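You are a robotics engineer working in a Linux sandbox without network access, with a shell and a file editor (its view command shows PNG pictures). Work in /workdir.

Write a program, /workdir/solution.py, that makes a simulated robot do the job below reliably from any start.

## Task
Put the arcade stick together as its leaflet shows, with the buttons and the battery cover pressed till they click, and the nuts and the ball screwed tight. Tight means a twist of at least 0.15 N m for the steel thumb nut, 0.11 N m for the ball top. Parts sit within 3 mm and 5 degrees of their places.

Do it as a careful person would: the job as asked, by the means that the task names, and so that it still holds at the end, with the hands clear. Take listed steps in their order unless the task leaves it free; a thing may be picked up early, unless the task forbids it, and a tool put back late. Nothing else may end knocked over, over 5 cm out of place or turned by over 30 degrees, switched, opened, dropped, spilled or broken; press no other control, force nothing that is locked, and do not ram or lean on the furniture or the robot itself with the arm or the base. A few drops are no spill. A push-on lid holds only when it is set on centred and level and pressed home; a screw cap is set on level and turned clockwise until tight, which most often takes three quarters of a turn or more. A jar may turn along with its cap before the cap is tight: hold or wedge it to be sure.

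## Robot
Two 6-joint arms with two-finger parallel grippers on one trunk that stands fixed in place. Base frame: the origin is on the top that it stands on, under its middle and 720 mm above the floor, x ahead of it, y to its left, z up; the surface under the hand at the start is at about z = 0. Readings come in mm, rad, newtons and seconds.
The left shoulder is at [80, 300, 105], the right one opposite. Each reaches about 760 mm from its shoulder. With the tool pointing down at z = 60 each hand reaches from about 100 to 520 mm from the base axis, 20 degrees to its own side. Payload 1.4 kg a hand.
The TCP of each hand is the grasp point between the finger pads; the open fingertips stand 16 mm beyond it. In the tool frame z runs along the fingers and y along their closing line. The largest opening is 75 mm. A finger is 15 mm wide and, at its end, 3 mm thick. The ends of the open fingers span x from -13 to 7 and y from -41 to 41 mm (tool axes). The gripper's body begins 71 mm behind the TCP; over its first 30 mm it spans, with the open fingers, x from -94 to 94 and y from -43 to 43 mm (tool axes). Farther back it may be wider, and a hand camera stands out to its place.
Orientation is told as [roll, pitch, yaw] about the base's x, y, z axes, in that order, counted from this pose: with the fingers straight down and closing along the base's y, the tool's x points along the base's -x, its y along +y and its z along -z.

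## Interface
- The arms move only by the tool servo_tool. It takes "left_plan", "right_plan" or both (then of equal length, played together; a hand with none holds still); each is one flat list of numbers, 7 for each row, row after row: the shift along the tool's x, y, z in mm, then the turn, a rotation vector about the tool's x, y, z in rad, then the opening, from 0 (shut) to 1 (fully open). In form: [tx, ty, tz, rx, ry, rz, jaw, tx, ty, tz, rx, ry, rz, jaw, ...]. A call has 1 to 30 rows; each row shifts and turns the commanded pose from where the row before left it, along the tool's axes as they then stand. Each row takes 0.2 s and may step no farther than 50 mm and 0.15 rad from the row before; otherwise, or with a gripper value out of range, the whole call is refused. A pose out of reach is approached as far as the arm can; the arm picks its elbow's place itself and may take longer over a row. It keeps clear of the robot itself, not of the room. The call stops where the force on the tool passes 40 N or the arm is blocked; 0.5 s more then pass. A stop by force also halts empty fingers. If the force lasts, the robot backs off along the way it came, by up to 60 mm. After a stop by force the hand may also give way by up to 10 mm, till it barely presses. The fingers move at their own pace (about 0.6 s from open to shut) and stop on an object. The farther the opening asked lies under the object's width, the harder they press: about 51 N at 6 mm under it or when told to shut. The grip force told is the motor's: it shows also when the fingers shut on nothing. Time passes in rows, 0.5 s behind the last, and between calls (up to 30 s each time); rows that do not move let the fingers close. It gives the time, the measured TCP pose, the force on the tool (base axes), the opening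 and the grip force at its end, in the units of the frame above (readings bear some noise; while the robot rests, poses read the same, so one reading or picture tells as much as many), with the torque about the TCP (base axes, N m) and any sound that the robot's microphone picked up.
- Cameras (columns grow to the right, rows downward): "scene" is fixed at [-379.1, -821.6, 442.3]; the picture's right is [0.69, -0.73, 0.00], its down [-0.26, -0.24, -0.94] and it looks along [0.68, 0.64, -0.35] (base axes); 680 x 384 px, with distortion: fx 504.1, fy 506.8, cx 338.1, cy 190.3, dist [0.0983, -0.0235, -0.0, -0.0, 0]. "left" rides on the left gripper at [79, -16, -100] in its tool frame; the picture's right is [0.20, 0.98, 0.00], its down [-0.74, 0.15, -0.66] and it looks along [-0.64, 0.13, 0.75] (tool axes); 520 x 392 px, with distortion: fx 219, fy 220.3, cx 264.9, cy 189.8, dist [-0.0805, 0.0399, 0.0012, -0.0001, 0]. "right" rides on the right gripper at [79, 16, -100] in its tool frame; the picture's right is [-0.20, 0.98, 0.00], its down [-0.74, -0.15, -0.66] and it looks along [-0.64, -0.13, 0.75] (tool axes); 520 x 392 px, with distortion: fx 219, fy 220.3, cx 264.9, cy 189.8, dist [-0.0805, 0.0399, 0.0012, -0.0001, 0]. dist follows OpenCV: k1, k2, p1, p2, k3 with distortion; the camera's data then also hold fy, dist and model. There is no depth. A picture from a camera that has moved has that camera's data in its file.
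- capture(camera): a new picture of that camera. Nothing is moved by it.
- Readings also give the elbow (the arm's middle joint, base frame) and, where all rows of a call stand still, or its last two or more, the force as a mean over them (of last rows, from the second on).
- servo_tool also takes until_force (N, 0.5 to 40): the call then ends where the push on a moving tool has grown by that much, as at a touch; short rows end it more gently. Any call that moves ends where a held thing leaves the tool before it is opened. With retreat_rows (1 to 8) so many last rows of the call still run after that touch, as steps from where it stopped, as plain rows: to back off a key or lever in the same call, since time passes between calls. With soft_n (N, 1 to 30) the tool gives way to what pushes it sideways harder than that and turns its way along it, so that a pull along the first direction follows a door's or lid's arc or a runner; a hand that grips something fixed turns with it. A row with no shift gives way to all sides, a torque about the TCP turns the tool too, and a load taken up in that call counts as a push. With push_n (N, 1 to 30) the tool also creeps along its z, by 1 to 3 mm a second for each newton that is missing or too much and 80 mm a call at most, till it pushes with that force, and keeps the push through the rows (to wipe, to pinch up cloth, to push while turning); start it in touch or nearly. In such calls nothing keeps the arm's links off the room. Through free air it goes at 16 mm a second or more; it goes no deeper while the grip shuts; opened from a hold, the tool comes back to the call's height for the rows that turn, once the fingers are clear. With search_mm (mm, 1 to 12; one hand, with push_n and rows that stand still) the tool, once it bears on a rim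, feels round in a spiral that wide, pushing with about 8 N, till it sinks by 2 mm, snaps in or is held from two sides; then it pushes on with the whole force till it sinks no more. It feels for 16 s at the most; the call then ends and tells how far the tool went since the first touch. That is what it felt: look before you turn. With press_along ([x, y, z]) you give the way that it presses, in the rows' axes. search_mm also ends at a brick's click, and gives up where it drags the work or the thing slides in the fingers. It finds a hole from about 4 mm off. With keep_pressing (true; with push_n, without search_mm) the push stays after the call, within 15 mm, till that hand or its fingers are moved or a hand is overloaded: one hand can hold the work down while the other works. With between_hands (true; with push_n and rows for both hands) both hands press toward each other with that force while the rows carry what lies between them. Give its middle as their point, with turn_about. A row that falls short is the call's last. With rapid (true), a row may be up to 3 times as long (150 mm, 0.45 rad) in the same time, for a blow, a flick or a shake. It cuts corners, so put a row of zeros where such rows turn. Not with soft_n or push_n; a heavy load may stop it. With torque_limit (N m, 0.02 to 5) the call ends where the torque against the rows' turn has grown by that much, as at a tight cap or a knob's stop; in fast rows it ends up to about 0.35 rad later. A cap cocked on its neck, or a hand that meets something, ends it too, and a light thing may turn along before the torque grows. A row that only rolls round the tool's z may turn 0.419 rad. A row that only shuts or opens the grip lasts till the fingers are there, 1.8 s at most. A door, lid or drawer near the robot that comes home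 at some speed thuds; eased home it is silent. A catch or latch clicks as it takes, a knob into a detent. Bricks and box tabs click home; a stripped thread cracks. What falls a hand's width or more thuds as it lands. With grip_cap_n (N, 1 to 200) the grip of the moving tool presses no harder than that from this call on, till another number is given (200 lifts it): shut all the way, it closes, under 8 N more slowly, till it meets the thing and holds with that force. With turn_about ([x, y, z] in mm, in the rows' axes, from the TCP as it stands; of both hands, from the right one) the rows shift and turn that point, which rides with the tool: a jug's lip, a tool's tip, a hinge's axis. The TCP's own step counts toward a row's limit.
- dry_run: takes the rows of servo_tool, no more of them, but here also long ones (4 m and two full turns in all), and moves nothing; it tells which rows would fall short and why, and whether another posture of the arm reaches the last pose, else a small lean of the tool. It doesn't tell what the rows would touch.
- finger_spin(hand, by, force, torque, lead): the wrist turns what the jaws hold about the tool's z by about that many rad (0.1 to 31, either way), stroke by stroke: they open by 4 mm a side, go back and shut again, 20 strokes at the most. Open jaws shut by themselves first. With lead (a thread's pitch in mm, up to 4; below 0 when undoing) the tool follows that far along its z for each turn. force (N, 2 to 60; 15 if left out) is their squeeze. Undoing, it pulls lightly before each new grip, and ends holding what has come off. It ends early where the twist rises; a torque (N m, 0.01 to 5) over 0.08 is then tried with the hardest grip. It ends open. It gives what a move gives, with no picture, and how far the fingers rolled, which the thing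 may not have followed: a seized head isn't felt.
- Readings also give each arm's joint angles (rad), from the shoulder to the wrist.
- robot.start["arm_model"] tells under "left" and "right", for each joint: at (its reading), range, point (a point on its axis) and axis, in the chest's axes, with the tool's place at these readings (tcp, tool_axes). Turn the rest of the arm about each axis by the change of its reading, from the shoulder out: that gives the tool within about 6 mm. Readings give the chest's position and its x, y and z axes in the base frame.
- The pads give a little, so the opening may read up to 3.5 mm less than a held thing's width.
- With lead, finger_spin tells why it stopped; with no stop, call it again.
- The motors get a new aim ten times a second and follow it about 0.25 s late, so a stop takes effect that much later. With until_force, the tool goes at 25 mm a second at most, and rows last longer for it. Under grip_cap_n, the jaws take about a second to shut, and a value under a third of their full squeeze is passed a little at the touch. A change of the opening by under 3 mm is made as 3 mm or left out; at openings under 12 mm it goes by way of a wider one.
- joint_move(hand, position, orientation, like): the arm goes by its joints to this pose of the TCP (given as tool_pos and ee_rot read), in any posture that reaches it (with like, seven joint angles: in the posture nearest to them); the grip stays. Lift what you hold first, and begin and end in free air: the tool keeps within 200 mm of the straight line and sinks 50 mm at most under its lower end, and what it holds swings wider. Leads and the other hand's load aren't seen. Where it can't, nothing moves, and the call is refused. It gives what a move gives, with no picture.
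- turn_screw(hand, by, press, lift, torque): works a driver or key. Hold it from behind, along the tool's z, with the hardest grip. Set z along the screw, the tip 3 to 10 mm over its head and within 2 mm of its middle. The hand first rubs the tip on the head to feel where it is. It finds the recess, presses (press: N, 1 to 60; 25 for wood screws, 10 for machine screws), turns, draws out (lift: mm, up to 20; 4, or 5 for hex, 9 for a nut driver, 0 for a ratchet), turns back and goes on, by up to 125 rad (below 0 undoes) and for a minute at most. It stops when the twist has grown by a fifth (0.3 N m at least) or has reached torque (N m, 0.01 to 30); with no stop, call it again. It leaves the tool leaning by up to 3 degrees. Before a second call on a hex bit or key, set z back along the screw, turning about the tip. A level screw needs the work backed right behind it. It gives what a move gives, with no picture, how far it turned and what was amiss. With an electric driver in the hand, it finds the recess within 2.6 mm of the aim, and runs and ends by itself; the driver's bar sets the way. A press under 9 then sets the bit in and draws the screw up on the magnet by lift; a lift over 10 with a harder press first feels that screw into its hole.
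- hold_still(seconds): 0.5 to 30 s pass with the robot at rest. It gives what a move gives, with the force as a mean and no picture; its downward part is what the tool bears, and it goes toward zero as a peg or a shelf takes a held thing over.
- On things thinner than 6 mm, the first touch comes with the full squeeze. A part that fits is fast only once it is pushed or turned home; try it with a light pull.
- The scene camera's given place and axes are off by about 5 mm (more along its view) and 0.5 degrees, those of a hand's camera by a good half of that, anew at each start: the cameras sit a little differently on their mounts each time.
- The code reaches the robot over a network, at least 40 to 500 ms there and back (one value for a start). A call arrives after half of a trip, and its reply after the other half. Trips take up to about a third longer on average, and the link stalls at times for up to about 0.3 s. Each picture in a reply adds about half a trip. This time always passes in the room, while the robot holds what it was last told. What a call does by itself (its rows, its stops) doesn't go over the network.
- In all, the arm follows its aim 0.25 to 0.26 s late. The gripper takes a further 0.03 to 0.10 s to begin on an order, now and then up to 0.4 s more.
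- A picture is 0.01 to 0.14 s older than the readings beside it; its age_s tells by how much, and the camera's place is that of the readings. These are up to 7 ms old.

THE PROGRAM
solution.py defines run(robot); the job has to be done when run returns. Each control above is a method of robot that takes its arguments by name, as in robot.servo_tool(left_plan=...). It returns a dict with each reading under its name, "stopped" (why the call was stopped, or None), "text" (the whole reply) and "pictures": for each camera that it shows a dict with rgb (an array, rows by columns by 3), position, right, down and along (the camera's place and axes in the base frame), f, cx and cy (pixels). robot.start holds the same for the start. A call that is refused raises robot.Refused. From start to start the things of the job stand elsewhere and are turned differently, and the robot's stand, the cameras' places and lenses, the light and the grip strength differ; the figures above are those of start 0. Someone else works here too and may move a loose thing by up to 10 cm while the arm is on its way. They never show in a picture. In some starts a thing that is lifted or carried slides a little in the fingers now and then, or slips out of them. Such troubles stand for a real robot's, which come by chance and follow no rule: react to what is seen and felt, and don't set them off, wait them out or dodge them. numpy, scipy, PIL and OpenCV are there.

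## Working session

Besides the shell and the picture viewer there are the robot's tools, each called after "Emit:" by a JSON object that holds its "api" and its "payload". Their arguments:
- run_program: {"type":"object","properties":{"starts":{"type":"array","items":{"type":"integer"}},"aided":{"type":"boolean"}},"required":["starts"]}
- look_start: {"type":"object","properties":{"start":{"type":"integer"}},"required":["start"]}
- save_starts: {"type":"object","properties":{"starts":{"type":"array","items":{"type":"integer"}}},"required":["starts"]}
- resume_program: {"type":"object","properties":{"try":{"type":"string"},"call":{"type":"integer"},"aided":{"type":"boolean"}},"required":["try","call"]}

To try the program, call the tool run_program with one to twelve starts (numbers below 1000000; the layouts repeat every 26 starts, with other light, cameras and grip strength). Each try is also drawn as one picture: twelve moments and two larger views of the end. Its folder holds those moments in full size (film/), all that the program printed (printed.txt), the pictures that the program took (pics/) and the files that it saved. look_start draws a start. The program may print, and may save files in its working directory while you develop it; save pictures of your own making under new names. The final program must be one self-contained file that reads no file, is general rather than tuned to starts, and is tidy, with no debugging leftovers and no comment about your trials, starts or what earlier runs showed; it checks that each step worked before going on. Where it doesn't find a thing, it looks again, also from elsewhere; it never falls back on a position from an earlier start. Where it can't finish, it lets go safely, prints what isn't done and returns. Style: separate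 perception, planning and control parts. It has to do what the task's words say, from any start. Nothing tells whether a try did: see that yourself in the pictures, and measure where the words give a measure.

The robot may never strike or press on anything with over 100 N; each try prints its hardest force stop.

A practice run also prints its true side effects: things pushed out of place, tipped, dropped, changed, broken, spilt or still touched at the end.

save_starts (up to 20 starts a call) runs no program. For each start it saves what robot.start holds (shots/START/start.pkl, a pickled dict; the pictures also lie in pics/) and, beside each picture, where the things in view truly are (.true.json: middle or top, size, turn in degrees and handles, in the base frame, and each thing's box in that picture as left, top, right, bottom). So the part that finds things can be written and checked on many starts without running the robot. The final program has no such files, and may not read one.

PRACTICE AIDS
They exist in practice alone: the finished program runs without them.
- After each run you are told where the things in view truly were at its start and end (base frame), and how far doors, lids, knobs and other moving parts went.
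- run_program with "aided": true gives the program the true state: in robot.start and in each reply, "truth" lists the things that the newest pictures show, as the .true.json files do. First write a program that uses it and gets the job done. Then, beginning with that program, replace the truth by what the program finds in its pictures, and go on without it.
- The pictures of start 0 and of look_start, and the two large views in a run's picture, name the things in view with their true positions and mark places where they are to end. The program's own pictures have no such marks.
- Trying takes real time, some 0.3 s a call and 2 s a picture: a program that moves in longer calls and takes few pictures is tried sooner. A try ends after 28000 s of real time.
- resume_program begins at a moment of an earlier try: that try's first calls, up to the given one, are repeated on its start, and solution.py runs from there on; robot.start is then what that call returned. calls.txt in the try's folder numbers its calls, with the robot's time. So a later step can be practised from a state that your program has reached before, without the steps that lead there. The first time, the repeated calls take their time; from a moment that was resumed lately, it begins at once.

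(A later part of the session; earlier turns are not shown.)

```bash
cd /workdir && cat src/00_head.py src/10_geometry.py src/20_kit.py
```

```text
"""Assemble the arcade stick with the right arm, in the order of its leaflet.

Lengths are in mm and angles in rad. A pose is a 4 x 4 matrix. The world frame is
the base frame, levelled so that z = 0 is the table. The file has five parts:
geometry, the kit, perception, planning and control, and the job that uses them.
"""
from contextlib import suppress
from dataclasses import dataclass
from functools import cache, cached_property, lru_cache
from itertools import product

import cv2
import numpy as np
from scipy.ndimage import gaussian_filter1d
from scipy.optimize import least_squares
from scipy.spatial import ConvexHull
from scipy.spatial.transform import Rotation

DEG = np.pi / 180


class Trouble(Exception):
    """A step did not work out."""


# ======================================================================== geometry

def shift(x=0.0, y=0.0, z=0.0):
    pose = np.eye(4)
    pose[:3, 3] = x, y, z
    return pose


def turn(axis, angle):
    """Turn about x, y or z (0, 1, 2); an array of angles gives a stack of poses."""
    cos, sin = np.cos(angle), np.sin(angle)
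    i, j = (axis + 1) % 3, (axis + 2) % 3
    pose = np.zeros(np.shape(angle) + (4, 4)) + np.eye(4)
    pose[..., i, i] = pose[..., j, j] = cos
    pose[..., j, i], pose[..., i, j] = sin, -sin
    return pose


def nudge(step):
    """Pose of six numbers: a shift, then a rotation vector."""
    pose = shift(*step[:3])
    pose[:3, :3] = Rotation.from_rotvec(step[3:]).as_matrix()
    return pose


def step_of(pose):
    """The six numbers of a pose, or of each pose in a stack."""
    return np.concatenate([pose[..., :3, 3], Rotation.from_matrix(pose[..., :3, :3]).as_rotvec()], -1)


def inverse(pose):
    return np.linalg.inv(pose)


def carry(pose, points):
    return np.asarray(points, float) @ pose[:3, :3].T + pose[:3, 3]


def upright(x, y, z, yaw=0.0):
    return shift(x, y, z) @ turn(2, yaw)


def yaw_of(pose):
    return np.arctan2(pose[1, 0] - pose[0, 1], pose[0, 0] + pose[1, 1])


def tilt_of(pose):
    return np.arccos(np.clip(pose[2, 2], -1, 1))


def apart(pose, other):
    """The distance of two poses as seen from above."""
    return np.linalg.norm(pose[:2, 3] - other[:2, 3])


def wrap(angle, period=2 * np.pi):
    return (angle + period / 2) % period - period / 2


def cross_matrix(v):
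    return np.array([[0, -v[2], v[1]], [v[2], 0, -v[0]], [-v[1], v[0], 0]])


def adjoint(pose):
    """Maps a small step in the pose's own frame to the same motion in its parent's."""
    rot = pose[:3, :3]
    return np.block([[rot, cross_matrix(pose[:3, 3]) @ rot], [np.zeros((3, 3)), rot]])


def spread(mm, degrees):
    """Covariance of a step from its deviations (one number or three of each kind)."""
    return np.diag(np.r_[np.ones(3) * mm, np.ones(3) * degrees * DEG] ** 2)


def jacobian(function, at, delta=1e-5):
    base = function(at)
    return np.stack([(function(at + delta * e) - base) / delta for e in np.eye(len(at))], -1)


FINGERS_DOWN = np.diag([-1.0, 1.0, -1.0, 1.0])
ARM_FOOT = np.array([60.0, -300.0, 105.0])
SHOULDER_OUT, UPPER_ARM, FOREARM, WRIST_DROP = 20.0, 264.0, (245.0, 60.0), 74.0
WRIST_TO_TCP = np.array([44.0, 0.0, 166.25])
JOINT_LOW = np.array([-2.583, -1.536, 0.035, -1.536, 0.035, -2.059])
JOINT_HIGH = np.array([3.019, 2.059, 3.054, 1.536, 3.107, 2.059])


def arm_frames(joints):
    """Frames of the shoulder, the elbow, the two wrist joints and the tool."""
    q = np.moveaxis(np.asarray(joints), -1, 0)
    shoulder = shift(*ARM_FOOT) @ turn(2, q[0]) @ shift(SHOULDER_OUT) @ turn(1, q[1])
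    elbow = shoulder @ shift(z=UPPER_ARM) @ turn(1, q[2] - np.pi / 2)
    pitch = elbow @ shift(FOREARM[0], 0, FOREARM[1]) @ turn(1, q[3] - np.pi / 2)
    wrist = pitch @ shift(z=-WRIST_DROP)
    tool = wrist @ turn(0, np.pi / 2 - q[4]) @ turn(2, -q[5]) @ FINGERS_DOWN @ shift(*WRIST_TO_TCP)
    return shoulder, elbow, pitch, wrist, tool


def tool_at(joints):
    return arm_frames(joints)[-1]


def joints_for(tool):
    """Elbow-up joint angles for a tool pose (or a stack); NaN where it is out of reach."""
    wrist = tool[..., :3, 3] - tool[..., :3, :3] @ WRIST_TO_TCP - ARM_FOOT
    swing = np.arctan2(wrist[..., 1], wrist[..., 0])
    m = turn(2, -swing) @ tool @ FINGERS_DOWN
    pitch = np.arctan2(m[..., 0, 2], m[..., 2, 2])
    side = -np.arcsin(np.clip(m[..., 1, 2], -1, 1))
    roll = np.arctan2(m[..., 1, 0], m[..., 1, 1])
    out = np.hypot(wrist[..., 0], wrist[..., 1]) - SHOULDER_OUT + WRIST_DROP * np.sin(pitch)
    up = wrist[..., 2] + WRIST_DROP * np.cos(pitch)
    forearm = np.hypot(*FOREARM)
    cos = (out ** 2 + up ** 2 - UPPER_ARM ** 2 - forearm ** 2) / (2 * UPPER_ARM * forearm)
    bend = np.arccos(np.where(np.abs(cos) < 1, cos, np.nan))
    shoulder = np.arctan2(out, up) - np.arctan2(forearm * np.sin(bend), UPPER_ARM + forearm * np.cos(bend))
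    elbow = bend + np.arctan2(FOREARM[1], FOREARM[0])
    return np.stack([swing, shoulder, elbow, pitch + np.pi - shoulder - elbow, np.pi / 2 - side, -roll], -1)


def joint_room(joints):
    """How far the nearest joint is from its limit; negative where the pose is out of reach."""
    return np.nan_to_num(np.minimum(joints - JOINT_LOW, JOINT_HIGH - joints).min(-1), nan=-1.0)


class Piece:
    """A convex solid, or a flat mark, given by its corner points.

    Its outline may not show at all, or may blend into the other pieces of the same thing."""

    def __init__(self, points, outlined=True, blends=False):
        self.points = np.asarray(points, float)
        self.outlined, self.blends = outlined, blends
        self.flat = np.ptp(self.points[:, 2]) < 1e-6
        self.centre = self.points.mean(0)
        self.radius = np.linalg.norm(self.points - self.centre, axis=1).max()
        if not self.flat:
            self.planes = np.unique(ConvexHull(self.points).equations.round(6), axis=0)

    def hides(self, eye, points, margin):
        """Which points cannot be seen from the eye, with the piece grown by the margin."""
        hidden = np.zeros(len(points), bool)
        if self.flat:
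            return hidden
        rays, middle = points - eye, self.centre - eye
        aside = middle @ middle - (rays @ middle) ** 2 / np.einsum("ij,ij->i", rays, rays)
        near = aside < (self.radius + 2 * abs(margin)) ** 2
        if near.any():
            rate = self.planes[:, :3] @ rays[near].T + 1e-12
            cross = (margin - self.planes[:, :3] @ eye - self.planes[:, 3])[:, None] / rate
            enter, leave = np.where(rate < 0, cross, -np.inf).max(0), np.where(rate > 0, cross, np.inf).min(0)
            hidden[near] = (enter < leave) & (enter < 1) & (leave > 0)
        return hidden

    def distance(self, points):
        """A lower bound of each point's distance from the piece; negative inside."""
        return (self.planes[:, :3] @ points.T + self.planes[:, 3:]).max(0)

    @cached_property
    def lid(self):
        """Points on the piece's top, a few mm apart."""
        top = self.points[:, 2].max()
        rim = self.points[self.points[:, 2] > top - 0.35 * np.ptp(self.points[:, 2])]
        low, high = rim.min(0), rim.max(0)
        grid = np.stack(np.meshgrid(*(np.linspace(low[i], high[i], int((high[i] - low[i]) / 6) + 2) for i in (0, 1)),
                                    top - 0.01), -1).reshape(-1, 3)
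        return np.vstack([rim[::1 + len(rim) // 40], grid[self.distance(grid) < 0.5]])


def lathe(profile, at=(0.0, 0.0), sides=48, **looks):
    """A piece turned about a vertical axis, from (radius, height) pairs."""
    angles = np.arange(sides) * 2 * np.pi / sides
    return Piece([(at[0] + r * np.cos(a), at[1] + r * np.sin(a), z) for r, z in profile for a in angles], **looks)


def block(half_x, half_y, heights, at=(0.0, 0.0), corner=0.0, **looks):
    """A box, or with one height a flat rectangle, whose upright edges may be rounded."""
    arc = np.linspace(0, np.pi / 2, 5 if corner else 1)
    return Piece([(at[0] + sx * (half_x - corner + corner * np.cos(a)),
                   at[1] + sy * (half_y - corner + corner * np.sin(a)), z)
                  for z in heights for sx in (-1, 1) for sy in (-1, 1) for a in arc], **looks)


# ========================================================================= the kit
# The case's frame lies in the middle of its top: x to the player's right, y away from them.
# A part's frame lies in the middle of its foot.

CASE_TOP = 46.0
CASE_HALF = (134.7, 87.8)
RINGS = {"green": (100, 8), "yellow": (52, 10), "red": (4, 2),
         "purple": (96, -46), "orange": (48, -44), "blue": (0, -52)}
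SMALL_HOLES = ((62, 63), (106, 63))
BAY, WELL = (-14, 59), (-88, -8)
STUDS = ((-88, -52), (-88, 36))
STUD_TOP = 19.0

CASE_BODY = block(*CASE_HALF, (-CASE_TOP, 0), outlined=False)
CASE_STUDS = [lathe([(3, 0), (3, STUD_TOP)], at, outlined=False, sides=12) for at in STUDS]
CASE_MARKS = [block(*CASE_HALF, (0,)), block(27.55, 15.45, (0,), BAY), block(22.75, 22.75, (0,), WELL),
              *(lathe([(radius, 0)], at) for at in RINGS.values() for radius in (20.7, 15.2)),
              *(lathe([(11.6, 0)], at) for at in SMALL_HOLES)]

# A paint is a hue and its leeway in degrees, and ranges of saturation and brightness.
PAINTS = {"red": (3, 10, (0.45, 1), (0.12, 1)), "orange": (24, 6.5, (0.78, 1), (0.38, 1)),
          "yellow": (53, 7.5, (0.7, 1), (0.3, 1)), "green": (115, 28, (0.35, 1), (0.15, 1)),
          "blue": (210, 16, (0.38, 1), (0.25, 1)), "purple": (285, 30, (0.28, 1), (0.18, 1)),
          "teal": (171, 16, (0.35, 1), (0.15, 1)), "white": (0, 180, (0, 0.34), (0.48, 1)),
          "steel": (0, 180, (0, 0.42), (0.3, 1)), "grey": (0, 180, (0, 0.36), (0.17, 0.75)),
          "black": (0, 180, (0, 0.5), (0, 0.45)), "wood": (37, 9, (0.42, 0.92), (0.13, 1))}


@dataclass(eq=False)
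class Kind:
    """What a sort of part looks like, and where the fingers take it."""
    name: str
    pieces: list
    paint: str
    face: Piece             # a flat patch that shows the paint from wherever it is seen
    grip_widths: tuple      # across its y, and for a box also across its x
    grip_height: float      # of the pads' hold, above the foot
    grip_depth: float       # how far the fingertips reach beyond that hold
    period: float = 0.0     # the turn after which it looks the same; 0 if it is round

    def __post_init__(self):
        self.solids = [piece for piece in self.pieces if not piece.flat]
        corners = np.vstack([piece.points for piece in self.solids])
        self.height = corners[:, 2].max()
        self.radius = np.hypot(*corners[:, :2].T).max()
        self.rise = self.height - self.grip_height + self.grip_depth    # how far it reaches up between the fingers

    def skew(self, grasp):
        """How far a box is from lying square between the fingers, for a pose of the tool in its frame."""
        angle = abs(wrap(np.arctan2(grasp[0, 1], grasp[1, 1]), np.pi / 2))
        return angle if len(self.grip_widths) > 1 and angle > 10 * DEG else 0.0

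    def width(self, grasp):
        """Between the fingers."""
        skew = self.skew(grasp)
        return self.grip_widths[0 if abs(grasp[1, 1]) > 0.7 else -1] / np.cos(skew) + 14 * np.tan(skew)

    def opening(self, grasp):
        """That the fingers come down with."""
        return min(self.width(grasp) + 12, FULL_OPENING)

    def leeway(self, grasp):
        """How far from its middle a box can be taken, as a shift in its frame."""
        across = int(abs(grasp[1, 1]) > 0.7)
        length, width = self.grip_widths[across], self.grip_widths[1 - across]
        return np.eye(2)[1 - across] * max(0.0, (length - width * np.tan(self.skew(grasp))) / 2 - 6)

    def awkward(self, grasp):
        """Whether a grip is askew, far off the middle, or leans so far that the camera cannot place the part."""
        return (self.skew(grasp) > 0 or np.hypot(*carry(grasp, [0, 0, FINGER_TIP])[:2]) > 8
                or tilt_of(grasp @ FINGERS_DOWN) > 20 * DEG)


def button(colour, radius):
    pieces = [lathe([(radius - 3.2, 0), (radius - 3.2, 16)], outlined=False), lathe([(radius, 16), (radius, 19)]),
              lathe([(radius - 4, 19), (radius - 4, 27), (radius - 5, 28)], blends=True)]
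    return Kind(f"{colour} button", pieces, colour, lathe([(radius - 1, 22)]), (2 * radius - 8,), 25.5, 3.5)


BUTTONS = {"white": button("white", 14), **{colour: button(colour, 17) for colour in RINGS}}
BATTERY = Kind("battery pack", [block(27, 15, (0, 32))], "teal", block(27, 15, (24,)), (30, 54), 29, 3.5, np.pi)
COVER = Kind("battery cover", [block(30.8, 18.8, (0.5, 13.7), corner=2)], "grey", block(30.7, 19, (11,)),
             (38, 61.4), 8.5, 5.5, np.pi)
JOYSTICK = Kind("joystick unit",
                [block(22, 22, (0, 22)), block(25.9, 58, (22, 29.8)), block(25.9, 58, (29.8,)),
                 lathe([(4.5, 29.8), (4.5, 66.8)], sides=16), lathe([(3, 66.8), (3, 75.3)], sides=16),
                 lathe([(3.4, 29.8)], (0, 44), sides=16), lathe([(3.4, 29.8)], (0, -44), sides=16)],
                "steel", block(25.9, 58, (29.8,)), (9,), 52, 12, np.pi)
NUT = Kind("thumb nut", [lathe([(11.5, 0), (11.5, 9)]), lathe([(11.5, 9)]), lathe([(2.9, 9)], sides=16)],
           "steel", lathe([(11.5, 9)]), (23,), 5, 3.5)
SLEEVE = Kind("shaft sleeve", [lathe([(8.7, 0), (8.7, 32.6)]), lathe([(5.1, 32.6)])], "red", lathe([(8.7, 16)]),
              (17.4,), 23, 9)
WASHER = Kind("dust washer", [lathe([(20.7, 0), (20.7, 3)]), lathe([(13.5, 3), (13.5, 10.8)], blends=True),
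                              lathe([(9.6, 10.8)])], "black", lathe([(21, 4)]), (26.5,), 8.2, 3)
BALL = Kind("ball top", [lathe([(17 * np.cos(a), 15 + 17 * np.sin(a)) for a in np.linspace(-1.08, 1.5, 14)], sides=32)],
            "red", lathe([(17, 15)]), (34,), 15, 8)


@dataclass(eq=False)
class Step:
    """One part's way into the case. Heights are those of its foot above the case's top."""
    kind: Kind
    place: tuple
    entry: float            # where it first can meet anything
    inside: float           # it cannot get so low unless it has found its way in
    seat: float
    clicks: bool = False
    turns: float = 0.0      # the length of its thread


LEAFLET = [Step(BATTERY, BAY, 0, -5, -24), Step(COVER, BAY, 9, 5.5, 0, clicks=True),
           *(Step(BUTTONS["white"], at, 0, -5, -16, clicks=True) for at in SMALL_HOLES),
           *(Step(BUTTONS[colour], at, 0, -5, -16, clicks=True) for colour, at in RINGS.items()),
           Step(JOYSTICK, WELL, 0, -8, -22),
           *(Step(NUT, at, STUD_TOP, 15.5, 8, turns=6) for at in STUDS),
           Step(SLEEVE, WELL, 54, 40, 8), Step(WASHER, WELL, 41, 35, 8), Step(BALL, WELL, 54, 50.5, 44, turns=3)]

# A finger's cross sections: z, near and far x, and the inner and outer y at each of the two.
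FINGER_SECTIONS = ((11.75, 6.4, -5.6, 0.0, 0.0, 2.4, 1.8), (-16.3, 7.8, -28.2, 0.2, 0.35, 6.4, 3.0),
                   (-52.0, 8.0, -61.3, 3.0, 5.6, 21.1, 18.0), (-71.0, 8.0, -94.0, 3.0, 5.6, 22.0, 22.0))
FINGER_TIP, FULL_OPENING = 13.3, 75.0
HAND_BODY = block(52, 50, (-101, -70), (-42, 0), outlined=False)
CAMERA_MOUNT = block(45, 20, (-125, -84), (50, 12))
WRIST = lathe([(60, -210), (60, -101)], (-44, 0), sides=12)


def finger(side, width=0.0):
    corners = [[(x, side * (width / 2 + y), z) for x, y in ((near, inner), (near, outer), (far, inner_far),
                                                            (far, outer_far))]
               for z, near, far, inner, inner_far, outer, outer_far in FINGER_SECTIONS]
    return [Piece(corners[i] + corners[i + 1], outlined=i < 2) for i in range(len(corners) - 1)]


FINGERS = {side: finger(side) for side in (-1, 1)}


def hand_pieces(width):
    """The hand's pieces and their poses in the tool's frame."""
    return [(HAND_BODY, np.eye(4))] + [(piece, shift(y=side * width / 2))
                                       for side, pieces in FINGERS.items() for piece in pieces]
```

```bash
cd /workdir && cat src/30_outline.py src/32_calibration.py
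```

```text
# ====================================================================== perception

@dataclass
class Fit:
    pose: np.ndarray            # of the thing, in the camera's frame
    information: np.ndarray     # what the edges alone say about a step of that pose
    measured: np.ndarray        # the step to where the edges alone would put it
    seen: int                   # outline points in view
    support: float              # the share of them that lie on an edge


class Picture:
    """One picture with its lens, and the fitting of known outlines to its edges."""
    CAP = 9.0

    def __init__(self, data):
        self.rgb = np.asarray(data["rgb"])
        self.size = np.array(self.rgb.shape[1::-1])
        self.focal = np.array([data["f"], data.get("fy", data["f"])], float)
        self.middle = np.array([data["cx"], data["cy"]], float)
        self.dist = np.array(data.get("dist", np.zeros(5)), float)

    @cached_property
    def _paint_bits(self):
        smooth = cv2.GaussianBlur(self.rgb.astype(np.float32), (0, 0), 0.7) / 255
        h, s, v = cv2.split(cv2.cvtColor(smooth, cv2.COLOR_RGB2HSV))
        return sum(np.uint16(1 << i) * ((180 - np.abs(np.abs(h - hue) - 180) <= leeway)
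                                        & (s >= saturation[0]) & (s <= saturation[1])
                                        & (v >= brightness[0]) & (v <= brightness[1] + 1e-3))
                   for i, (hue, leeway, saturation, brightness) in enumerate(PAINTS.values()))

    def painted(self, paint):
        """Which pixels show a paint: 255 where they do, else 0."""
        return np.uint8(255) * (self._paint_bits & (1 << list(PAINTS).index(paint)) > 0)

    @lru_cache(maxsize=4)
    def _edge_maps(self):
        """The picture as brightness and two colour contrasts, and their slopes by column and by row."""
        red, green, blue = cv2.split(self.rgb.astype(np.float32))
        channels = cv2.merge([(red + green + blue) / 3, red - green, (red + green) / 2 - blue])
        smooth = cv2.GaussianBlur(channels, (0, 0), 0.8)
        return channels, [cv2.Sobel(smooth, cv2.CV_32F, dx, 1 - dx) / 8 for dx in (1, 0)]

    def pixels(self, points):
        """Where points of the camera's frame show."""
        depth = np.maximum(points[..., 2], 1.0)
        x, y = points[..., 0] / depth, points[..., 1] / depth
        k1, k2, p1, p2, k3 = self.dist
        r2 = np.minimum(x * x + y * y, 4.0)
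        gain = 1 + r2 * (k1 + r2 * (k2 + r2 * k3))
        bent = np.stack([x * gain + 2 * p1 * x * y + p2 * (r2 + 2 * x * x),
                         y * gain + p1 * (r2 + 2 * y * y) + 2 * p2 * x * y], -1)
        return bent * self.focal + self.middle

    def rays(self, pixels):
        plain = (np.asarray(pixels, float).reshape(-1, 1, 2) - self.middle) / self.focal
        stop = (cv2.TERM_CRITERIA_COUNT, 20, 0)
        flat = cv2.undistortPointsIter(plain, np.eye(3), self.dist, None, None, stop).reshape(-1, 2)
        return np.c_[flat, np.ones(len(flat))]

    def shows(self, pixels, border=4):
        return ((pixels >= border) & (pixels <= self.size - 1 - border)).all(-1)

    @staticmethod
    def sample(image, pixels, how=cv2.INTER_LINEAR):
        pixels = np.ascontiguousarray(pixels, np.float32)
        return cv2.remap(image, pixels, None, how, borderMode=cv2.BORDER_REPLICATE)

    def _rim(self, piece, pose):
        """Points on the piece's outline that are in the picture, about 2.5 pixels apart, and the way it runs."""
        seen = carry(pose, piece.points)
        flat = piece.points[:, :2] if piece.flat else 100 * seen[:, :2] / np.maximum(seen[:, 2:], 5.0)
        corners = piece.points[cv2.convexHull(flat.astype(np.float32), returnPoints=False).ravel()]
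        sides = np.roll(corners, -1, 0) - corners
        lengths = np.linalg.norm(sides, axis=1) + 1e-9
        ends = np.cumsum(lengths)
        marks = np.arange(0.1, ends[-1], 0.25 + ends[-1] / 2500)
        i = np.searchsorted(ends, marks)
        ways = sides[i] / lengths[i, None]
        points = corners[i] + (marks - ends[i] + lengths[i])[:, None] * ways
        seen = carry(pose, points)
        pixels = self.pixels(seen)
        shown = self.shows(pixels) & (seen[:, 2] > 15)
        run = np.cumsum(shown * np.minimum(np.linalg.norm(pixels - np.roll(pixels, 1, 0), axis=1), 2.5))
        chosen = np.diff(run // np.clip(2.5, run[-1] / 260, run[-1] / 12 + 1e-3), prepend=0) > 0
        return points[chosen], ways[chosen]

    def outline(self, pieces, pose, blockers=(), keep=None):
        """The visible outline points in the thing's frame, their pixels and outward normals.

        Blockers are (piece, its pose in the camera's frame, margin)."""
        eye = inverse(pose)[:3, 3]
        points, ways = [], []
        for piece in pieces:
            if piece.outlined:
                rim, way = self._rim(piece, pose)
                free = np.ones(len(rim), bool) if keep is None else keep(rim)
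                for other in pieces:
                    if other is not piece:
                        free &= ~other.hides(eye, 2 * rim - eye if piece.blends else rim, -0.15)
                points.append(rim[free])
                ways.append(way[free])
        points, ways = np.vstack(points), np.vstack(ways)
        seen = carry(pose, points)
        free = ~self.hidden(seen, blockers)
        points, ways, seen = points[free], ways[free], seen[free]
        pixels = self.pixels(seen)
        tangent = self.pixels(carry(pose, points + 0.05 * ways)) - pixels
        tangent /= np.linalg.norm(tangent, axis=1)[:, None] + 1e-12
        return points, pixels, tangent[:, ::-1] * [1, -1]

    @staticmethod
    def hidden(points, blockers):
        hidden = np.zeros(len(points), bool)
        for piece, pose, margin in blockers:
            back = inverse(pose)
            hidden |= piece.hides(back[:3, 3], carry(back, points), margin)
        return hidden

    def edge_strength(self, pixels, normals):
        """Capped contrast across an outline; pixels may hold several trial outlines."""
        by_x, by_y = (self.sample(slope, pixels) for slope in self._edge_maps()[1])
        across = np.linalg.norm(by_x * normals[..., :1] + by_y * normals[..., 1:], axis=-1)
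        along = np.linalg.norm(by_y * normals[..., :1] - by_x * normals[..., 1:], axis=-1)
        return np.clip(across - 0.5 * along, 0, self.CAP).mean(-1) / self.CAP

    def _best_slide(self, pixels, normals, reach):
        """The shift in the picture that lays an outline best on edges."""
        steps = np.arange(-np.ceil(reach), np.ceil(reach) + 1)
        slides = np.stack(np.meshgrid(steps, steps), -1).reshape(-1, 2)
        few = slice(None, None, max(1, len(pixels) // 120))
        score = self.edge_strength(pixels[few] + slides[:, None], normals[few])
        return slides[np.argmax(score * (1 - 0.15 * (slides ** 2).sum(1) / reach ** 2))]

    def _edge_offsets(self, pixels, normals, reach):
        """How far the nearest clear edge lies along each normal, and its contrast."""
        steps = np.arange(-reach - 2, reach + 2.01, 0.25)
        line = pixels[:, None] + steps[:, None] * normals[:, None]
        aside = normals[:, None, ::-1] * [1, -1]
        profile = sum(self.sample(self._edge_maps()[0], line + k * aside, cv2.INTER_CUBIC) for k in (-1, 0, 1)) / 3
        slope = 4 * np.linalg.norm(gaussian_filter1d(profile, 2.2, axis=1, order=1), axis=2)
        peak = (slope[:, 1:-1] >= slope[:, :-2]) & (slope[:, 1:-1] > slope[:, 2:]) & (np.abs(steps[1:-1]) <= reach)
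        merit = peak * np.sqrt(slope[:, 1:-1]) * np.exp(-0.5 * (steps[1:-1] / reach) ** 2)
        row, best = np.arange(len(pixels)), merit.argmax(1) + 1
        before, top, after = (slope[row, best + k] for k in (-1, 0, 1))
        offset = steps[best] + 0.125 * (before - after) / np.minimum(before - 2 * top + after, -1e-6)
        return np.clip(offset, -reach, reach), top * peak.any(1)

    def fit(self, pieces, pose, covariance, blockers=(), reach=3.0, keep=None):
        """Moves a thing's pose, as far as its covariance allows, till its outline lies on edges."""
        prior, guess = np.linalg.inv(covariance), pose
        stages = ([None] if reach > 3 else []) + [3.0, 2.0, 1.5, 1.5]
        for window in stages:
            points, pixels, normals = self.outline(pieces, pose, blockers, keep)
            if len(points) < 10:
                return Fit(guess, np.zeros((6, 6)), np.zeros(6), len(points), 0.0)
            if window is None:
                offsets, trust = normals @ self._best_slide(pixels, normals, reach), np.ones(len(points))
            else:
                offsets, contrast = self._edge_offsets(pixels, normals, window)
                trust = np.clip((contrast - 2.0) / 8.0, 0, 1)
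            rates = jacobian(lambda s: (self.pixels(carry(pose @ nudge(s), points)) * normals).sum(1), np.zeros(6))
            strayed, step = step_of(inverse(guess) @ pose), np.zeros(6)
            noise = 0.6 * max(1.0, np.sqrt(len(points) / 60))
            for width in (2.0, 1.0, 0.5, 0.5) if window else (50.0,):
                weight = trust / (1 + ((offsets - rates @ step) / (width * (window or 2.0) / 2)) ** 2) / noise ** 2
                information, pull = rates.T @ (weight[:, None] * rates), rates.T @ (weight * offsets)
                step = np.linalg.solve(information + prior, pull - prior @ strayed)
            pose = pose @ nudge(step)
        measured = np.linalg.solve(information + 1e-4 * prior, pull - information @ step)
        on_edge = (np.abs(offsets - rates @ step) < 0.8) & (trust > 0.1)
        return Fit(pose, information, measured, len(points), on_edge.mean())


@dataclass
class Stance:
    """The arm as it reads: joint angles, which way each was last driven, and the opening."""
    joints: np.ndarray
    drive: np.ndarray
    width: float


@dataclass
class Shot:
    """A picture, and how the arm stood and what it held when it was taken."""
    picture: Picture
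    stance: Stance
    held: object = None


class Calibration:
    """Learns, from views of the case, where the hand and its camera truly are.

    The unknowns are the joints' zero offsets, their sag and play, the camera's seat on the
    hand, the height and lean of the stand, and each place where the case has stood."""
    OFFSET, SAG, PLAY, SEAT, STAND = slice(0, 6), slice(6, 9), slice(9, 15), slice(15, 21), slice(21, 24)
    MEAN = np.r_[np.zeros(6), np.array([0.5, 0.15, 0.95, -0.15, -0.03, 0, -0.03, -0.1, -0.05]) * DEG, np.zeros(9)]
    DEVIATION = np.r_[np.array([0.6, 0.6, 0.6, 3, 3, 3, 0.3, 0.2, 0.3, 0.04, 0.02, 0.02, 0.03, 0.04, 0.03]) * DEG,
                      np.full(3, 3.0), np.full(3, 0.35 * DEG), 4.0, 0.7 * DEG, 0.7 * DEG]
    TOOL_NOISE = spread(0.3, 0.1)

    def __init__(self, nominal_seat):
        self.nominal_seat = nominal_seat
        self.values, self.mean, self.deviation = self.MEAN.copy(), self.MEAN.copy(), self.DEVIATION.copy()
        self.covariance = np.diag(self.deviation ** 2)
        self.views, self.finger_views = [], []

    @property
    def knows_case(self):
        return len(self.values) > len(self.MEAN)

    def _pick(self, values):
        return self.values if values is None else values

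    def _stand(self, values):
        height, roll, pitch = values[self.STAND]
        return shift(*ARM_FOOT) @ shift(z=height) @ turn(0, roll) @ turn(1, pitch) @ shift(*-ARM_FOOT)

    def _joint_errors(self, joints, values):
        *links, tool = arm_frames(joints)
        load = (tool @ shift(-30, 0, -130))[..., :2, 3]
        outward = np.stack([np.cos(joints[..., 0]), np.sin(joints[..., 0])], -1)
        errors = np.zeros_like(joints) + values[self.OFFSET]
        for i, link in enumerate(links[:3]):
            errors[..., i + 1] += values[self.SAG][i] * ((load - link[..., :2, 3]) * outward).sum(-1) / 300
        return errors

    def tool(self, joints, drive=0.0, values=None):
        """The true pose of the tool for joint readings."""
        values = self._pick(values)
        return self._stand(values) @ tool_at(joints + self._joint_errors(joints, values) + drive * values[self.PLAY])

    def joints(self, tool):
        """The joint readings that put the tool truly at a pose."""
        true = joints_for(inverse(self._stand(self.values)) @ tool)
        return true - self._joint_errors(true - self.values[self.OFFSET], self.values)

    def seat(self, values=None):
        """The camera's pose in the tool's frame."""
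        return nudge(self._pick(values)[self.SEAT]) @ self.nominal_seat

    def camera(self, stance, values=None):
        return self.tool(stance.joints, stance.drive, values) @ self.seat(values)

    def case(self, values=None, first=-3):
        x, y, yaw = self._pick(values)[first:][:3]
        return upright(x, y, CASE_TOP, yaw)

    def _in_view(self, stance, place):
        def seen(values):
            return inverse(self.camera(stance, values)) @ place(values)
        pose = seen(self.values)
        rates = jacobian(lambda values: step_of(inverse(pose) @ seen(values)), self.values)
        return pose, rates @ self.covariance @ rates.T + self._noise(pose)

    def case_in_view(self, stance):
        """The case's pose in the camera's frame, and the covariance of a step of it."""
        return self._in_view(stance, self.case)

    def view_noise(self, stance, pose):
        """The covariance with which a pose of the world is known in the camera's frame."""
        return self._in_view(stance, lambda values: pose)[1]

    def _noise(self, case_seen):
        to_case = adjoint(inverse(self.seat() @ case_seen))
        return to_case @ self.TOOL_NOISE @ to_case.T

    def add_case_place(self, pose):
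        """The case is seen for the first time, or has been moved."""
        place = [pose[0, 3], pose[1, 3], yaw_of(pose)]
        self.values, self.mean = np.r_[self.values, place], np.r_[self.mean, place]
        self.deviation = np.r_[self.deviation, 40.0, 40.0, 0.3]
        self.solve()

    @staticmethod
    def _whitener(information, noise):
        weights, axes = np.linalg.eigh(np.linalg.solve(np.eye(6) + information @ noise, information))
        return np.sqrt(np.maximum(weights, 0))[:, None] * axes.T

    def add_view(self, stance, fit):
        pose = fit.pose @ nudge(fit.measured)
        self.views.append((stance.joints, stance.drive, inverse(pose),
                           self._whitener(fit.information, self._noise(pose)), len(self.values) - 3))
        self.solve()

    def add_finger_view(self, fit):
        pose = fit.pose @ nudge(fit.measured)
        self.finger_views.append((inverse(pose), self._whitener(fit.information, spread(0.15, 0.1))))
        self.solve()

    def _misfits(self, values):
        misfits = [whiten @ step_of(back @ inverse(self.seat(values))) for back, whiten in self.finger_views]
        if self.views:
            joints, drives, backs, whiteners, firsts = (np.array(column) for column in zip(*self.views))
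            cases = {first: self.case(values, first) for first in set(firsts)}
            seen = inverse(self.tool(joints, drives, values) @ self.seat(values)) @ [cases[i] for i in firsts]
            misfits += list((whiteners @ step_of(backs @ seen)[..., None])[..., 0])
        return np.reshape(misfits, (-1, 6))

    def solve(self):
        for _ in range(3):
            misfits = self._misfits(self.values)
            weight = np.repeat(1 / (1 + (misfits ** 2).sum(1) / 30), 6)
            rates = jacobian(self._misfits, self.values).reshape(-1, len(self.values))
            self.covariance = np.linalg.inv(rates.T @ (weight[:, None] * rates) + np.diag(self.deviation ** -2.0))
            step = self.covariance @ (rates.T @ (weight * misfits.ravel())
                                      + (self.values - self.mean) / self.deviation ** 2)
            self.values = self.values - step
            if np.abs(step / self.deviation).max() < 0.05:
                break


def pose_of(position, rotation):
    pose = shift(*position)
    pose[:3, :3] = rotation.as_matrix()
    return pose


def read_tool(reply):
    return pose_of(reply["right_tool_pos"], Rotation.from_euler("xyz", reply["right_ee_rot"])) @ FINGERS_DOWN


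def read_camera(data):
    return pose_of(data["position"], Rotation.from_matrix(np.array([data["right"], data["down"], data["along"]]).T))


def read_joints(reply):
    """The joint angles, sharpened by the reading of the tool's pose."""
    joints = np.delete(np.array(reply["right_joint angles"], float), 2)
    back, scale = inverse(read_tool(reply)), np.r_[np.full(3, 0.1), np.full(3, 5e-4)]

    def misfit(q):
        return np.r_[step_of(back @ tool_at(q)) / scale, (q - joints) / 5e-4]
    return joints - np.linalg.lstsq(jacobian(misfit, joints), misfit(joints), rcond=None)[0]
```

```bash
cd /workdir && cat src/34_finder.py src/36_scene.py
```

```text
CELL = 3.0
CELLS = np.stack(np.meshgrid(np.arange(0, 700, CELL), np.arange(-680, 260, CELL), indexing="ij"), -1)


@dataclass(eq=False)
class Thing:
    """A part and its pose: in the world, in the case's frame if mounted, in the tool's if held."""
    kind: Kind
    pose: np.ndarray
    score: float = 1.0

    def solids(self, frame=np.eye(4)):
        return [(piece, frame @ self.pose) for piece in self.kind.solids]

    def covers(self, other):
        """Whether the middle of another thing lies within this one, or nearly."""
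        x, y, _ = carry(inverse(self.pose), other.pose[:3, 3])
        return (np.abs([x, y]) < np.abs(self.kind.face.points[:, :2]).max(0) + 8).all()


class View:
    """A picture with the camera's place in the world and the solids known to be in its way."""

    def __init__(self, picture, camera, solids):
        self.picture, self.camera, self.back = picture, camera, inverse(camera)
        self.blockers = [(piece, self.back @ pose, 1.2) for piece, pose in solids]
        self._plane = None, None, None

    def behind(self, solids):
        """The same view with more solids in its way."""
        view = View(self.picture, self.camera, solids)
        view.blockers += self.blockers
        return view

    def sight(self, points):
        """The pixels of world points, and how well each is seen (0 if not at all)."""
        seen = carry(self.back, points)
        pixels, distance = self.picture.pixels(seen), np.linalg.norm(seen, axis=1)
        clear = self.picture.shows(pixels, 2) & (seen[:, 2] > 0.45 * distance) & (distance < 520)
        clear[clear] = ~self.picture.hidden(seen[clear], self.blockers)
        return pixels, clear * (200 / np.maximum(distance, 150)) ** 3

    def from_above(self, paint, height):
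        """Where a paint shows on a level plane, cell by cell, and how well each cell is seen."""
        if height != self._plane[0]:
            pixels, weight = self.sight(np.c_[CELLS.reshape(-1, 2), np.full(CELLS.size // 2, height)])
            self._plane = height, np.float32(pixels).reshape(CELLS.shape), np.float32(weight).reshape(CELLS.shape[:2])
        _, pixels, weight = self._plane
        return self.picture.sample(self.picture.painted(paint), pixels) / np.float32(255), weight

    def fit(self, pieces, pose, covariance, reach, keep=None):
        """Fits an outline; both poses are in the world."""
        blockers = [blocker for blocker in self.blockers if blocker[0] not in pieces]
        fit = self.picture.fit(pieces, self.back @ pose, covariance, blockers, reach, keep)
        fit.pose = self.camera @ fit.pose
        return fit

    def fit_standing(self, kind, pose, covariance, reach):
        """Fits a part that stands on the table; the foot of a grey one melts into its shadow, and is left out."""
        return self.fit(kind.pieces, pose, covariance, reach, lambda rim: (rim[:, 2] > 1) | (kind.paint != "grey"))


def face_stencils(face, yaw):
    """The cells inside a face and those in a band round it."""
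    steps = np.arange(-np.ceil(face.radius / CELL) - 4, np.ceil(face.radius / CELL) + 5) * CELL
    cells = np.stack(np.meshgrid(steps, steps, indexing="ij"), -1) @ turn(2, yaw)[:2, :2]
    sides = ConvexHull(face.points[:, :2]).equations
    outside = (cells @ sides[:, :2].T + sides[:, 2]).max(-1)
    return (outside < -1).astype(np.float32), ((outside > 4) & (outside < 11)).astype(np.float32)


def paint_share(views, paint, height):
    """The share of the views that show a paint in each cell, and whether the cell is seen."""
    layers = [view.from_above(paint, height) for view in views]
    total = sum(weight for _, weight in layers)
    seen = np.minimum(total / 0.1, 1)
    return seen * sum(shown * weight for shown, weight in layers) / (total + 1e-6), seen


def likely_places(kind, views):
    """Places where the kind's paint fills its face, with table and not that paint round it; best first."""
    share, seen = paint_share(views, kind.paint, kind.face.centre[2])
    wood, _ = paint_share(views, "wood", kind.face.centre[2])

    def means(stencil, *layers):
        total = cv2.filter2D(seen, -1, stencil) + 0.1 * stencil.sum()
        return [cv2.filter2D(layer, -1, stencil) / total for layer in layers]

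    def likeness(inside, band):
        (filled,), (spilled, table) = means(inside, share), means(band, share, wood)
        return filled * (1 - spilled) * (0.6 + 0.4 * table)
    yaws = np.arange(0, kind.period, 12 * DEG) if kind.period else np.zeros(1)
    scores = np.array([likeness(*face_stencils(kind.face, yaw)) for yaw in yaws])
    best = scores.max(0)
    peaks = np.argwhere((best == cv2.dilate(best, np.ones((9, 9)))) & (best > 0.2))
    return sorted((Thing(kind, upright(*CELLS[i, j], 0, yaws[scores[:, i, j].argmax()]), best[i, j]) for i, j in peaks),
                  key=lambda thing: -thing.score)


def upright_spread(kind, mm, degrees, height=0.5):
    """Covariance of a part that stands upright, its place known so well."""
    return spread([mm, mm, height], [0.1, 0.1, degrees if kind.period else 0.01])


def examine(thing, views, least=0.01):
    """Fits a thing that stands on the table to its best views and scores it; None if none shows it well."""
    kind, pose = thing.kind, thing.pose
    probes = np.vstack([kind.face.points[::max(1, len(kind.face.points) // 8)], [0, 0, kind.height]])
    sights = [view.sight(carry(pose, probes))[1] for view in views]
    merits = np.array([sight.mean() * (sight > 0).mean() ** 2 for sight in sights])
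    best = [i for i in np.argsort(-merits)[:4] if merits[i] > max(0.15 * merits.max(), least)]
    if not best:
        return None
    for mm, degrees, reach in ((4.0, 6.0, 7.0), (1.0, 1.5, 2.0)):
        fits = [views[i].fit_standing(kind, pose, upright_spread(kind, mm, degrees), reach) for i in best]
        weights = [merits[i] * fit.support ** 4 + 1e-9 for i, fit in zip(best, fits)]
        step = np.average([step_of(inverse(pose) @ fit.pose) for fit in fits], 0, weights)
        pose = pose @ upright(*step[:2], 0, step[5])
    return Thing(kind, pose, np.average([fit.support for fit in fits], weights=[fit.seen + 1e-9 for fit in fits]))


def ring_pattern(view):
    """The case's rough pose from its coloured rings, with the rings' middles in its frame and in the world."""
    layers = {colour: view.from_above(colour, CASE_TOP + 2) for colour in RINGS}
    glows = {colour: np.sqrt(cv2.GaussianBlur(shown * (weight > 0), (0, 0), 12 / CELL))
             for colour, (shown, weight) in layers.items()}
    best = 0.0, np.eye(4)
    for yaw in np.arange(0, 360, 4) * DEG:
        score = sum(np.roll(glows[colour], -np.round(turn(2, yaw)[:2, :2] @ at / CELL).astype(int), (0, 1))
                    for colour, at in RINGS.items())
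        if score.max() > best[0]:
            best = score.max(), upright(*CELLS.reshape(-1, 2)[score.argmax()], CASE_TOP, yaw)
    known, found = [], []
    for colour, (shown, weight) in layers.items():
        distance = np.linalg.norm(CELLS - carry(best[1], [*RINGS[colour], 0])[:2], axis=-1)
        ring = shown * (distance < 32)
        if (weight[distance < 22] > 0).all() and ring.sum() * CELL ** 2 > 300:
            known.append([*RINGS[colour], 0])
            found.append([*np.average(CELLS.reshape(-1, 2), 0, ring.ravel()), CASE_TOP + 2])
    return best[1], np.array(known, float), np.array(found)


class Scene:
    """What the hand's camera has shown of the case, the parts and the rest of the table."""
    FAIR_FIT, SURE_FIT = 0.62, 0.8
    CASE_SHIFT = spread([1.5, 1.5, 0.01], [0.01, 0.01, 0.5])

    def __init__(self, calibration):
        self.calibration = calibration
        self.loose, self.mounted = [], []
        self.clutter, self.bare = np.zeros((0, 3)), []

    def fixtures(self, case):
        """The solids that stand on the case, with their poses in the world."""
        return [(stud, case) for stud in CASE_STUDS] + [solid for thing in self.mounted for solid in thing.solids(case)]

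    def standing(self, but=None):
        """The solids of the case, of what is on it and of the loose parts, with their poses in the world."""
        case = self.calibration.case()
        loose = [solid for thing in self.loose if thing is not but for solid in thing.solids()]
        return [(CASE_BODY, case)] + self.fixtures(case) + loose

    def view(self, shot, solids=None):
        """A shot's view, hidden by the hand and the given solids, or else by the case with what is on it."""
        if solids is None:
            solids = [(CASE_BODY, self.calibration.case())] + self.fixtures(self.calibration.case())
        tool = self.calibration.tool(shot.stance.joints, shot.stance.drive)
        hand = [(piece, tool @ pose) for piece, pose in hand_pieces(shot.stance.width)]
        held = shot.held.solids(tool) if shot.held else []
        return View(shot.picture, tool @ self.calibration.seat(), [*hand, *held, *solids])

    # ------------------------------------------------------------------ the hand and the case

    def see_fingers(self, shot):
        """Learns the camera's seat on the hand from the outline of the empty fingers."""
        def clear(points):
            x, y, z = points.T
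            apart_from_other = (shot.stance.width > 10) | (np.abs(y) > 1.2 + 0.12 * np.maximum(0, -z - 5)) & (x > 0)
            return (np.abs(z - FINGER_SECTIONS[1][0]) > 0.2) & (z > -50) & (x > -32) & apart_from_other
        calibration = self.calibration
        covariance = calibration.covariance[calibration.SEAT, calibration.SEAT] + calibration.TOOL_NOISE
        fit = shot.picture.fit(finger(-1, shot.stance.width) + finger(1, shot.stance.width),
                               inverse(calibration.seat()), covariance, (), 6.0, clear)
        if fit.support > 0.5:
            calibration.add_finger_view(fit)

    def _fit_case(self, shot, seen, covariance, reach):
        """Fits the case's marks, from and to a pose in the camera's frame."""
        view = self.view(shot, ())
        blockers = view.blockers + [(piece, pose, 1.0) for piece, pose in self.fixtures(seen)]
        return shot.picture.fit(CASE_MARKS, seen, covariance, blockers, reach)

    def _case_by_rings(self, shot):
        """Fits the case with no regard to where it last stood; None if too few rings show."""
        view = self.view(shot, ())
        rough, known, found = ring_pattern(view)
        if len(known) < 3:
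            return None
        pixels, guess = shot.picture.pixels(carry(view.back, found)), view.back @ rough
        covariance = self.calibration.view_noise(shot.stance, rough) + spread([20, 20, 0.01], [0.01, 0.01, 10])
        prior = np.linalg.cholesky(np.linalg.inv(covariance)).T

        def misfit(step):
            return np.r_[(shot.picture.pixels(carry(guess @ nudge(step), known)) - pixels).ravel(), prior @ step]
        seen = guess @ nudge(least_squares(misfit, np.zeros(6), loss="soft_l1", x_scale="jac").x)
        for reach in (8.0, 3.0):
            fit = self._fit_case(shot, seen, covariance, reach)
            seen = fit.pose
        return fit if fit.seen > 100 and fit.support > 0.6 else None

    def see_case(self, shot):
        """Learns from the case in a picture; gives its pose as seen from there, or None if it is not seen."""
        calibration, fit = self.calibration, None
        if calibration.knows_case:
            expected, covariance = calibration.case_in_view(shot.stance)
            fit = self._fit_case(shot, expected, covariance + self.CASE_SHIFT, 8.0)
            if fit.seen < 40:
                return None
        if fit is None or fit.support < 0.6:
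            fit = self._case_by_rings(shot)
            if fit is None:
                return None
        if calibration.knows_case:
            moved = step_of(inverse(expected) @ fit.pose)[[0, 1, 5]]
            leeway = 3 * np.sqrt(np.diag(covariance))[[0, 1, 5]] + [1.5, 1.5, 0.6 * DEG]
        if not calibration.knows_case or (np.abs(moved) > leeway).any():
            calibration.add_case_place(calibration.camera(shot.stance) @ fit.pose)
        calibration.add_view(shot.stance, fit)
        return calibration.camera(shot.stance) @ fit.pose

    # ------------------------------------------------------------------ loose parts

    def find(self, kind, views, count=1):
        """Up to so many parts of a kind that stand on the table and are not known yet; best first."""
        found = []
        for place in likely_places(kind, views):
            if sum(thing.score > self.SURE_FIT for thing in found) == count or len(found) == count + 4:
                break
            if not any(thing.covers(place) for thing in self.loose + found):
                found += filter(None, [examine(place, views)])
        return sorted((thing for thing in found if thing.score > self.FAIR_FIT), key=lambda thing: -thing.score)[:count]

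    def take_stock(self, shots, kinds):
        """Checks the known parts that show, and looks for the missing ones; tells whether much has changed."""
        views, changed = [self.view(shot) for shot in shots], False
        for thing in list(self.loose):
            others = [solid for other in self.loose if other is not thing for solid in other.solids()
                      if apart(other.pose, thing.pose) < 120]
            again = examine(thing, [view.behind(others) for view in views], 0.2)
            if again and again.score > self.FAIR_FIT:
                changed |= apart(again.pose, thing.pose) > 5
                thing.pose = again.pose
            elif again and again.score < 0.5:
                self.loose.remove(thing)
                changed = True
        for kind in dict.fromkeys(kinds):
            missing = kinds.count(kind) - sum(thing.kind is kind for thing in self.loose)
            found = self.find(kind, views, missing) if missing > 0 else []
            self.loose += found
            changed |= bool(found)
        return changed

    def map_clutter(self, shots):
        """Notes bare patches of the table, and takes what hides a wide one for a slope that rises away from the arm."""
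        layers = [self.view(shot, self.standing()).from_above("wood", 0.0) for shot in shots]
        seen = sum(weight for _, weight in layers) > 0
        bare = np.any([shown * weight > 0.04 for shown, weight in layers], 0)
        roomy = cv2.blur(bare.astype(np.float32), (21, 21)) > 0.97
        self.bare = list(CELLS[::8, ::8][roomy[::8, ::8]])
        own_foot = (np.abs(CELLS - ARM_FOOT[:2]) < (80, 135)).all(-1)
        covered = cv2.morphologyEx((seen & ~bare & ~own_foot).astype(np.uint8), cv2.MORPH_CLOSE, np.ones((3, 3)))
        covered = cv2.morphologyEx(covered, cv2.MORPH_OPEN, np.ones((15, 15)))
        height = np.zeros(covered.shape)
        for i in range(1, len(height)):
            height[i] = covered[i] * (height[i - 1] + 2.1 * CELL)
        cells, height = CELLS[::2, ::4].reshape(-1, 2), height[::2, ::4].ravel()
        self.clutter = np.vstack([np.c_[cells, np.full(len(cells), z)][height >= z] for z in np.arange(5, 260, 15.0)])

    # ------------------------------------------------------------------ the part in the hand

    def see_grasped(self, shot, thing):
        """The part in the tool's frame, from a picture in which it is gripped and still stands on the table."""
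        fit = self.view(shot).fit_standing(thing.kind, thing.pose, upright_spread(thing.kind, 2.0, 2.0, 0.2), 4.0)
        tool = self.calibration.tool(shot.stance.joints, shot.stance.drive)
        return Thing(thing.kind, inverse(tool) @ fit.pose, fit.support)

    def see_held(self, shot):
        """The held part again. It may have sunk in the fingers or, less likely, have swung in them."""
        held, tool = shot.held, self.calibration.tool(shot.stance.joints, shot.stance.drive)
        view, to_part = self.view(shot, ()), adjoint(inverse(held.pose))

        def fitted(covariance, reach, doubt):
            pose = tool @ held.pose
            for window in (reach, 2.0):
                fit = view.fit(held.kind.pieces, pose, covariance, window)
                pose = fit.pose
            return Thing(held.kind, inverse(tool) @ pose, fit.support - doubt)
        best = max(fitted(spread([0.1, 0.1, 1.0], 0.1), 2.5, 0.0), fitted(spread([0.1, 0.1, 5.0], 0.1), 12.0, 0.1),
                   fitted(to_part @ spread([2.0, 0.3, 4.0], [0.5, 5.0, 0.5]) @ to_part.T, 16.0, 0.2),
                   key=lambda thing: thing.score)
        return best if best.score > 0.5 and np.linalg.norm((best.pose - held.pose)[:3, 3]) > 1.0 else held

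    def see_mounted(self, shot, case, thing, mm):
        """A part on the case, fitted to a picture that shows the case at the given pose."""
        view = self.view(shot, [(CASE_BODY, case @ shift(z=-1.0))] + self.fixtures(case))
        fit = view.fit(thing.kind.pieces, case @ thing.pose, upright_spread(thing.kind, mm, mm, 0.1), 3.0)
        return Thing(thing.kind, inverse(case) @ fit.pose, fit.support)
```

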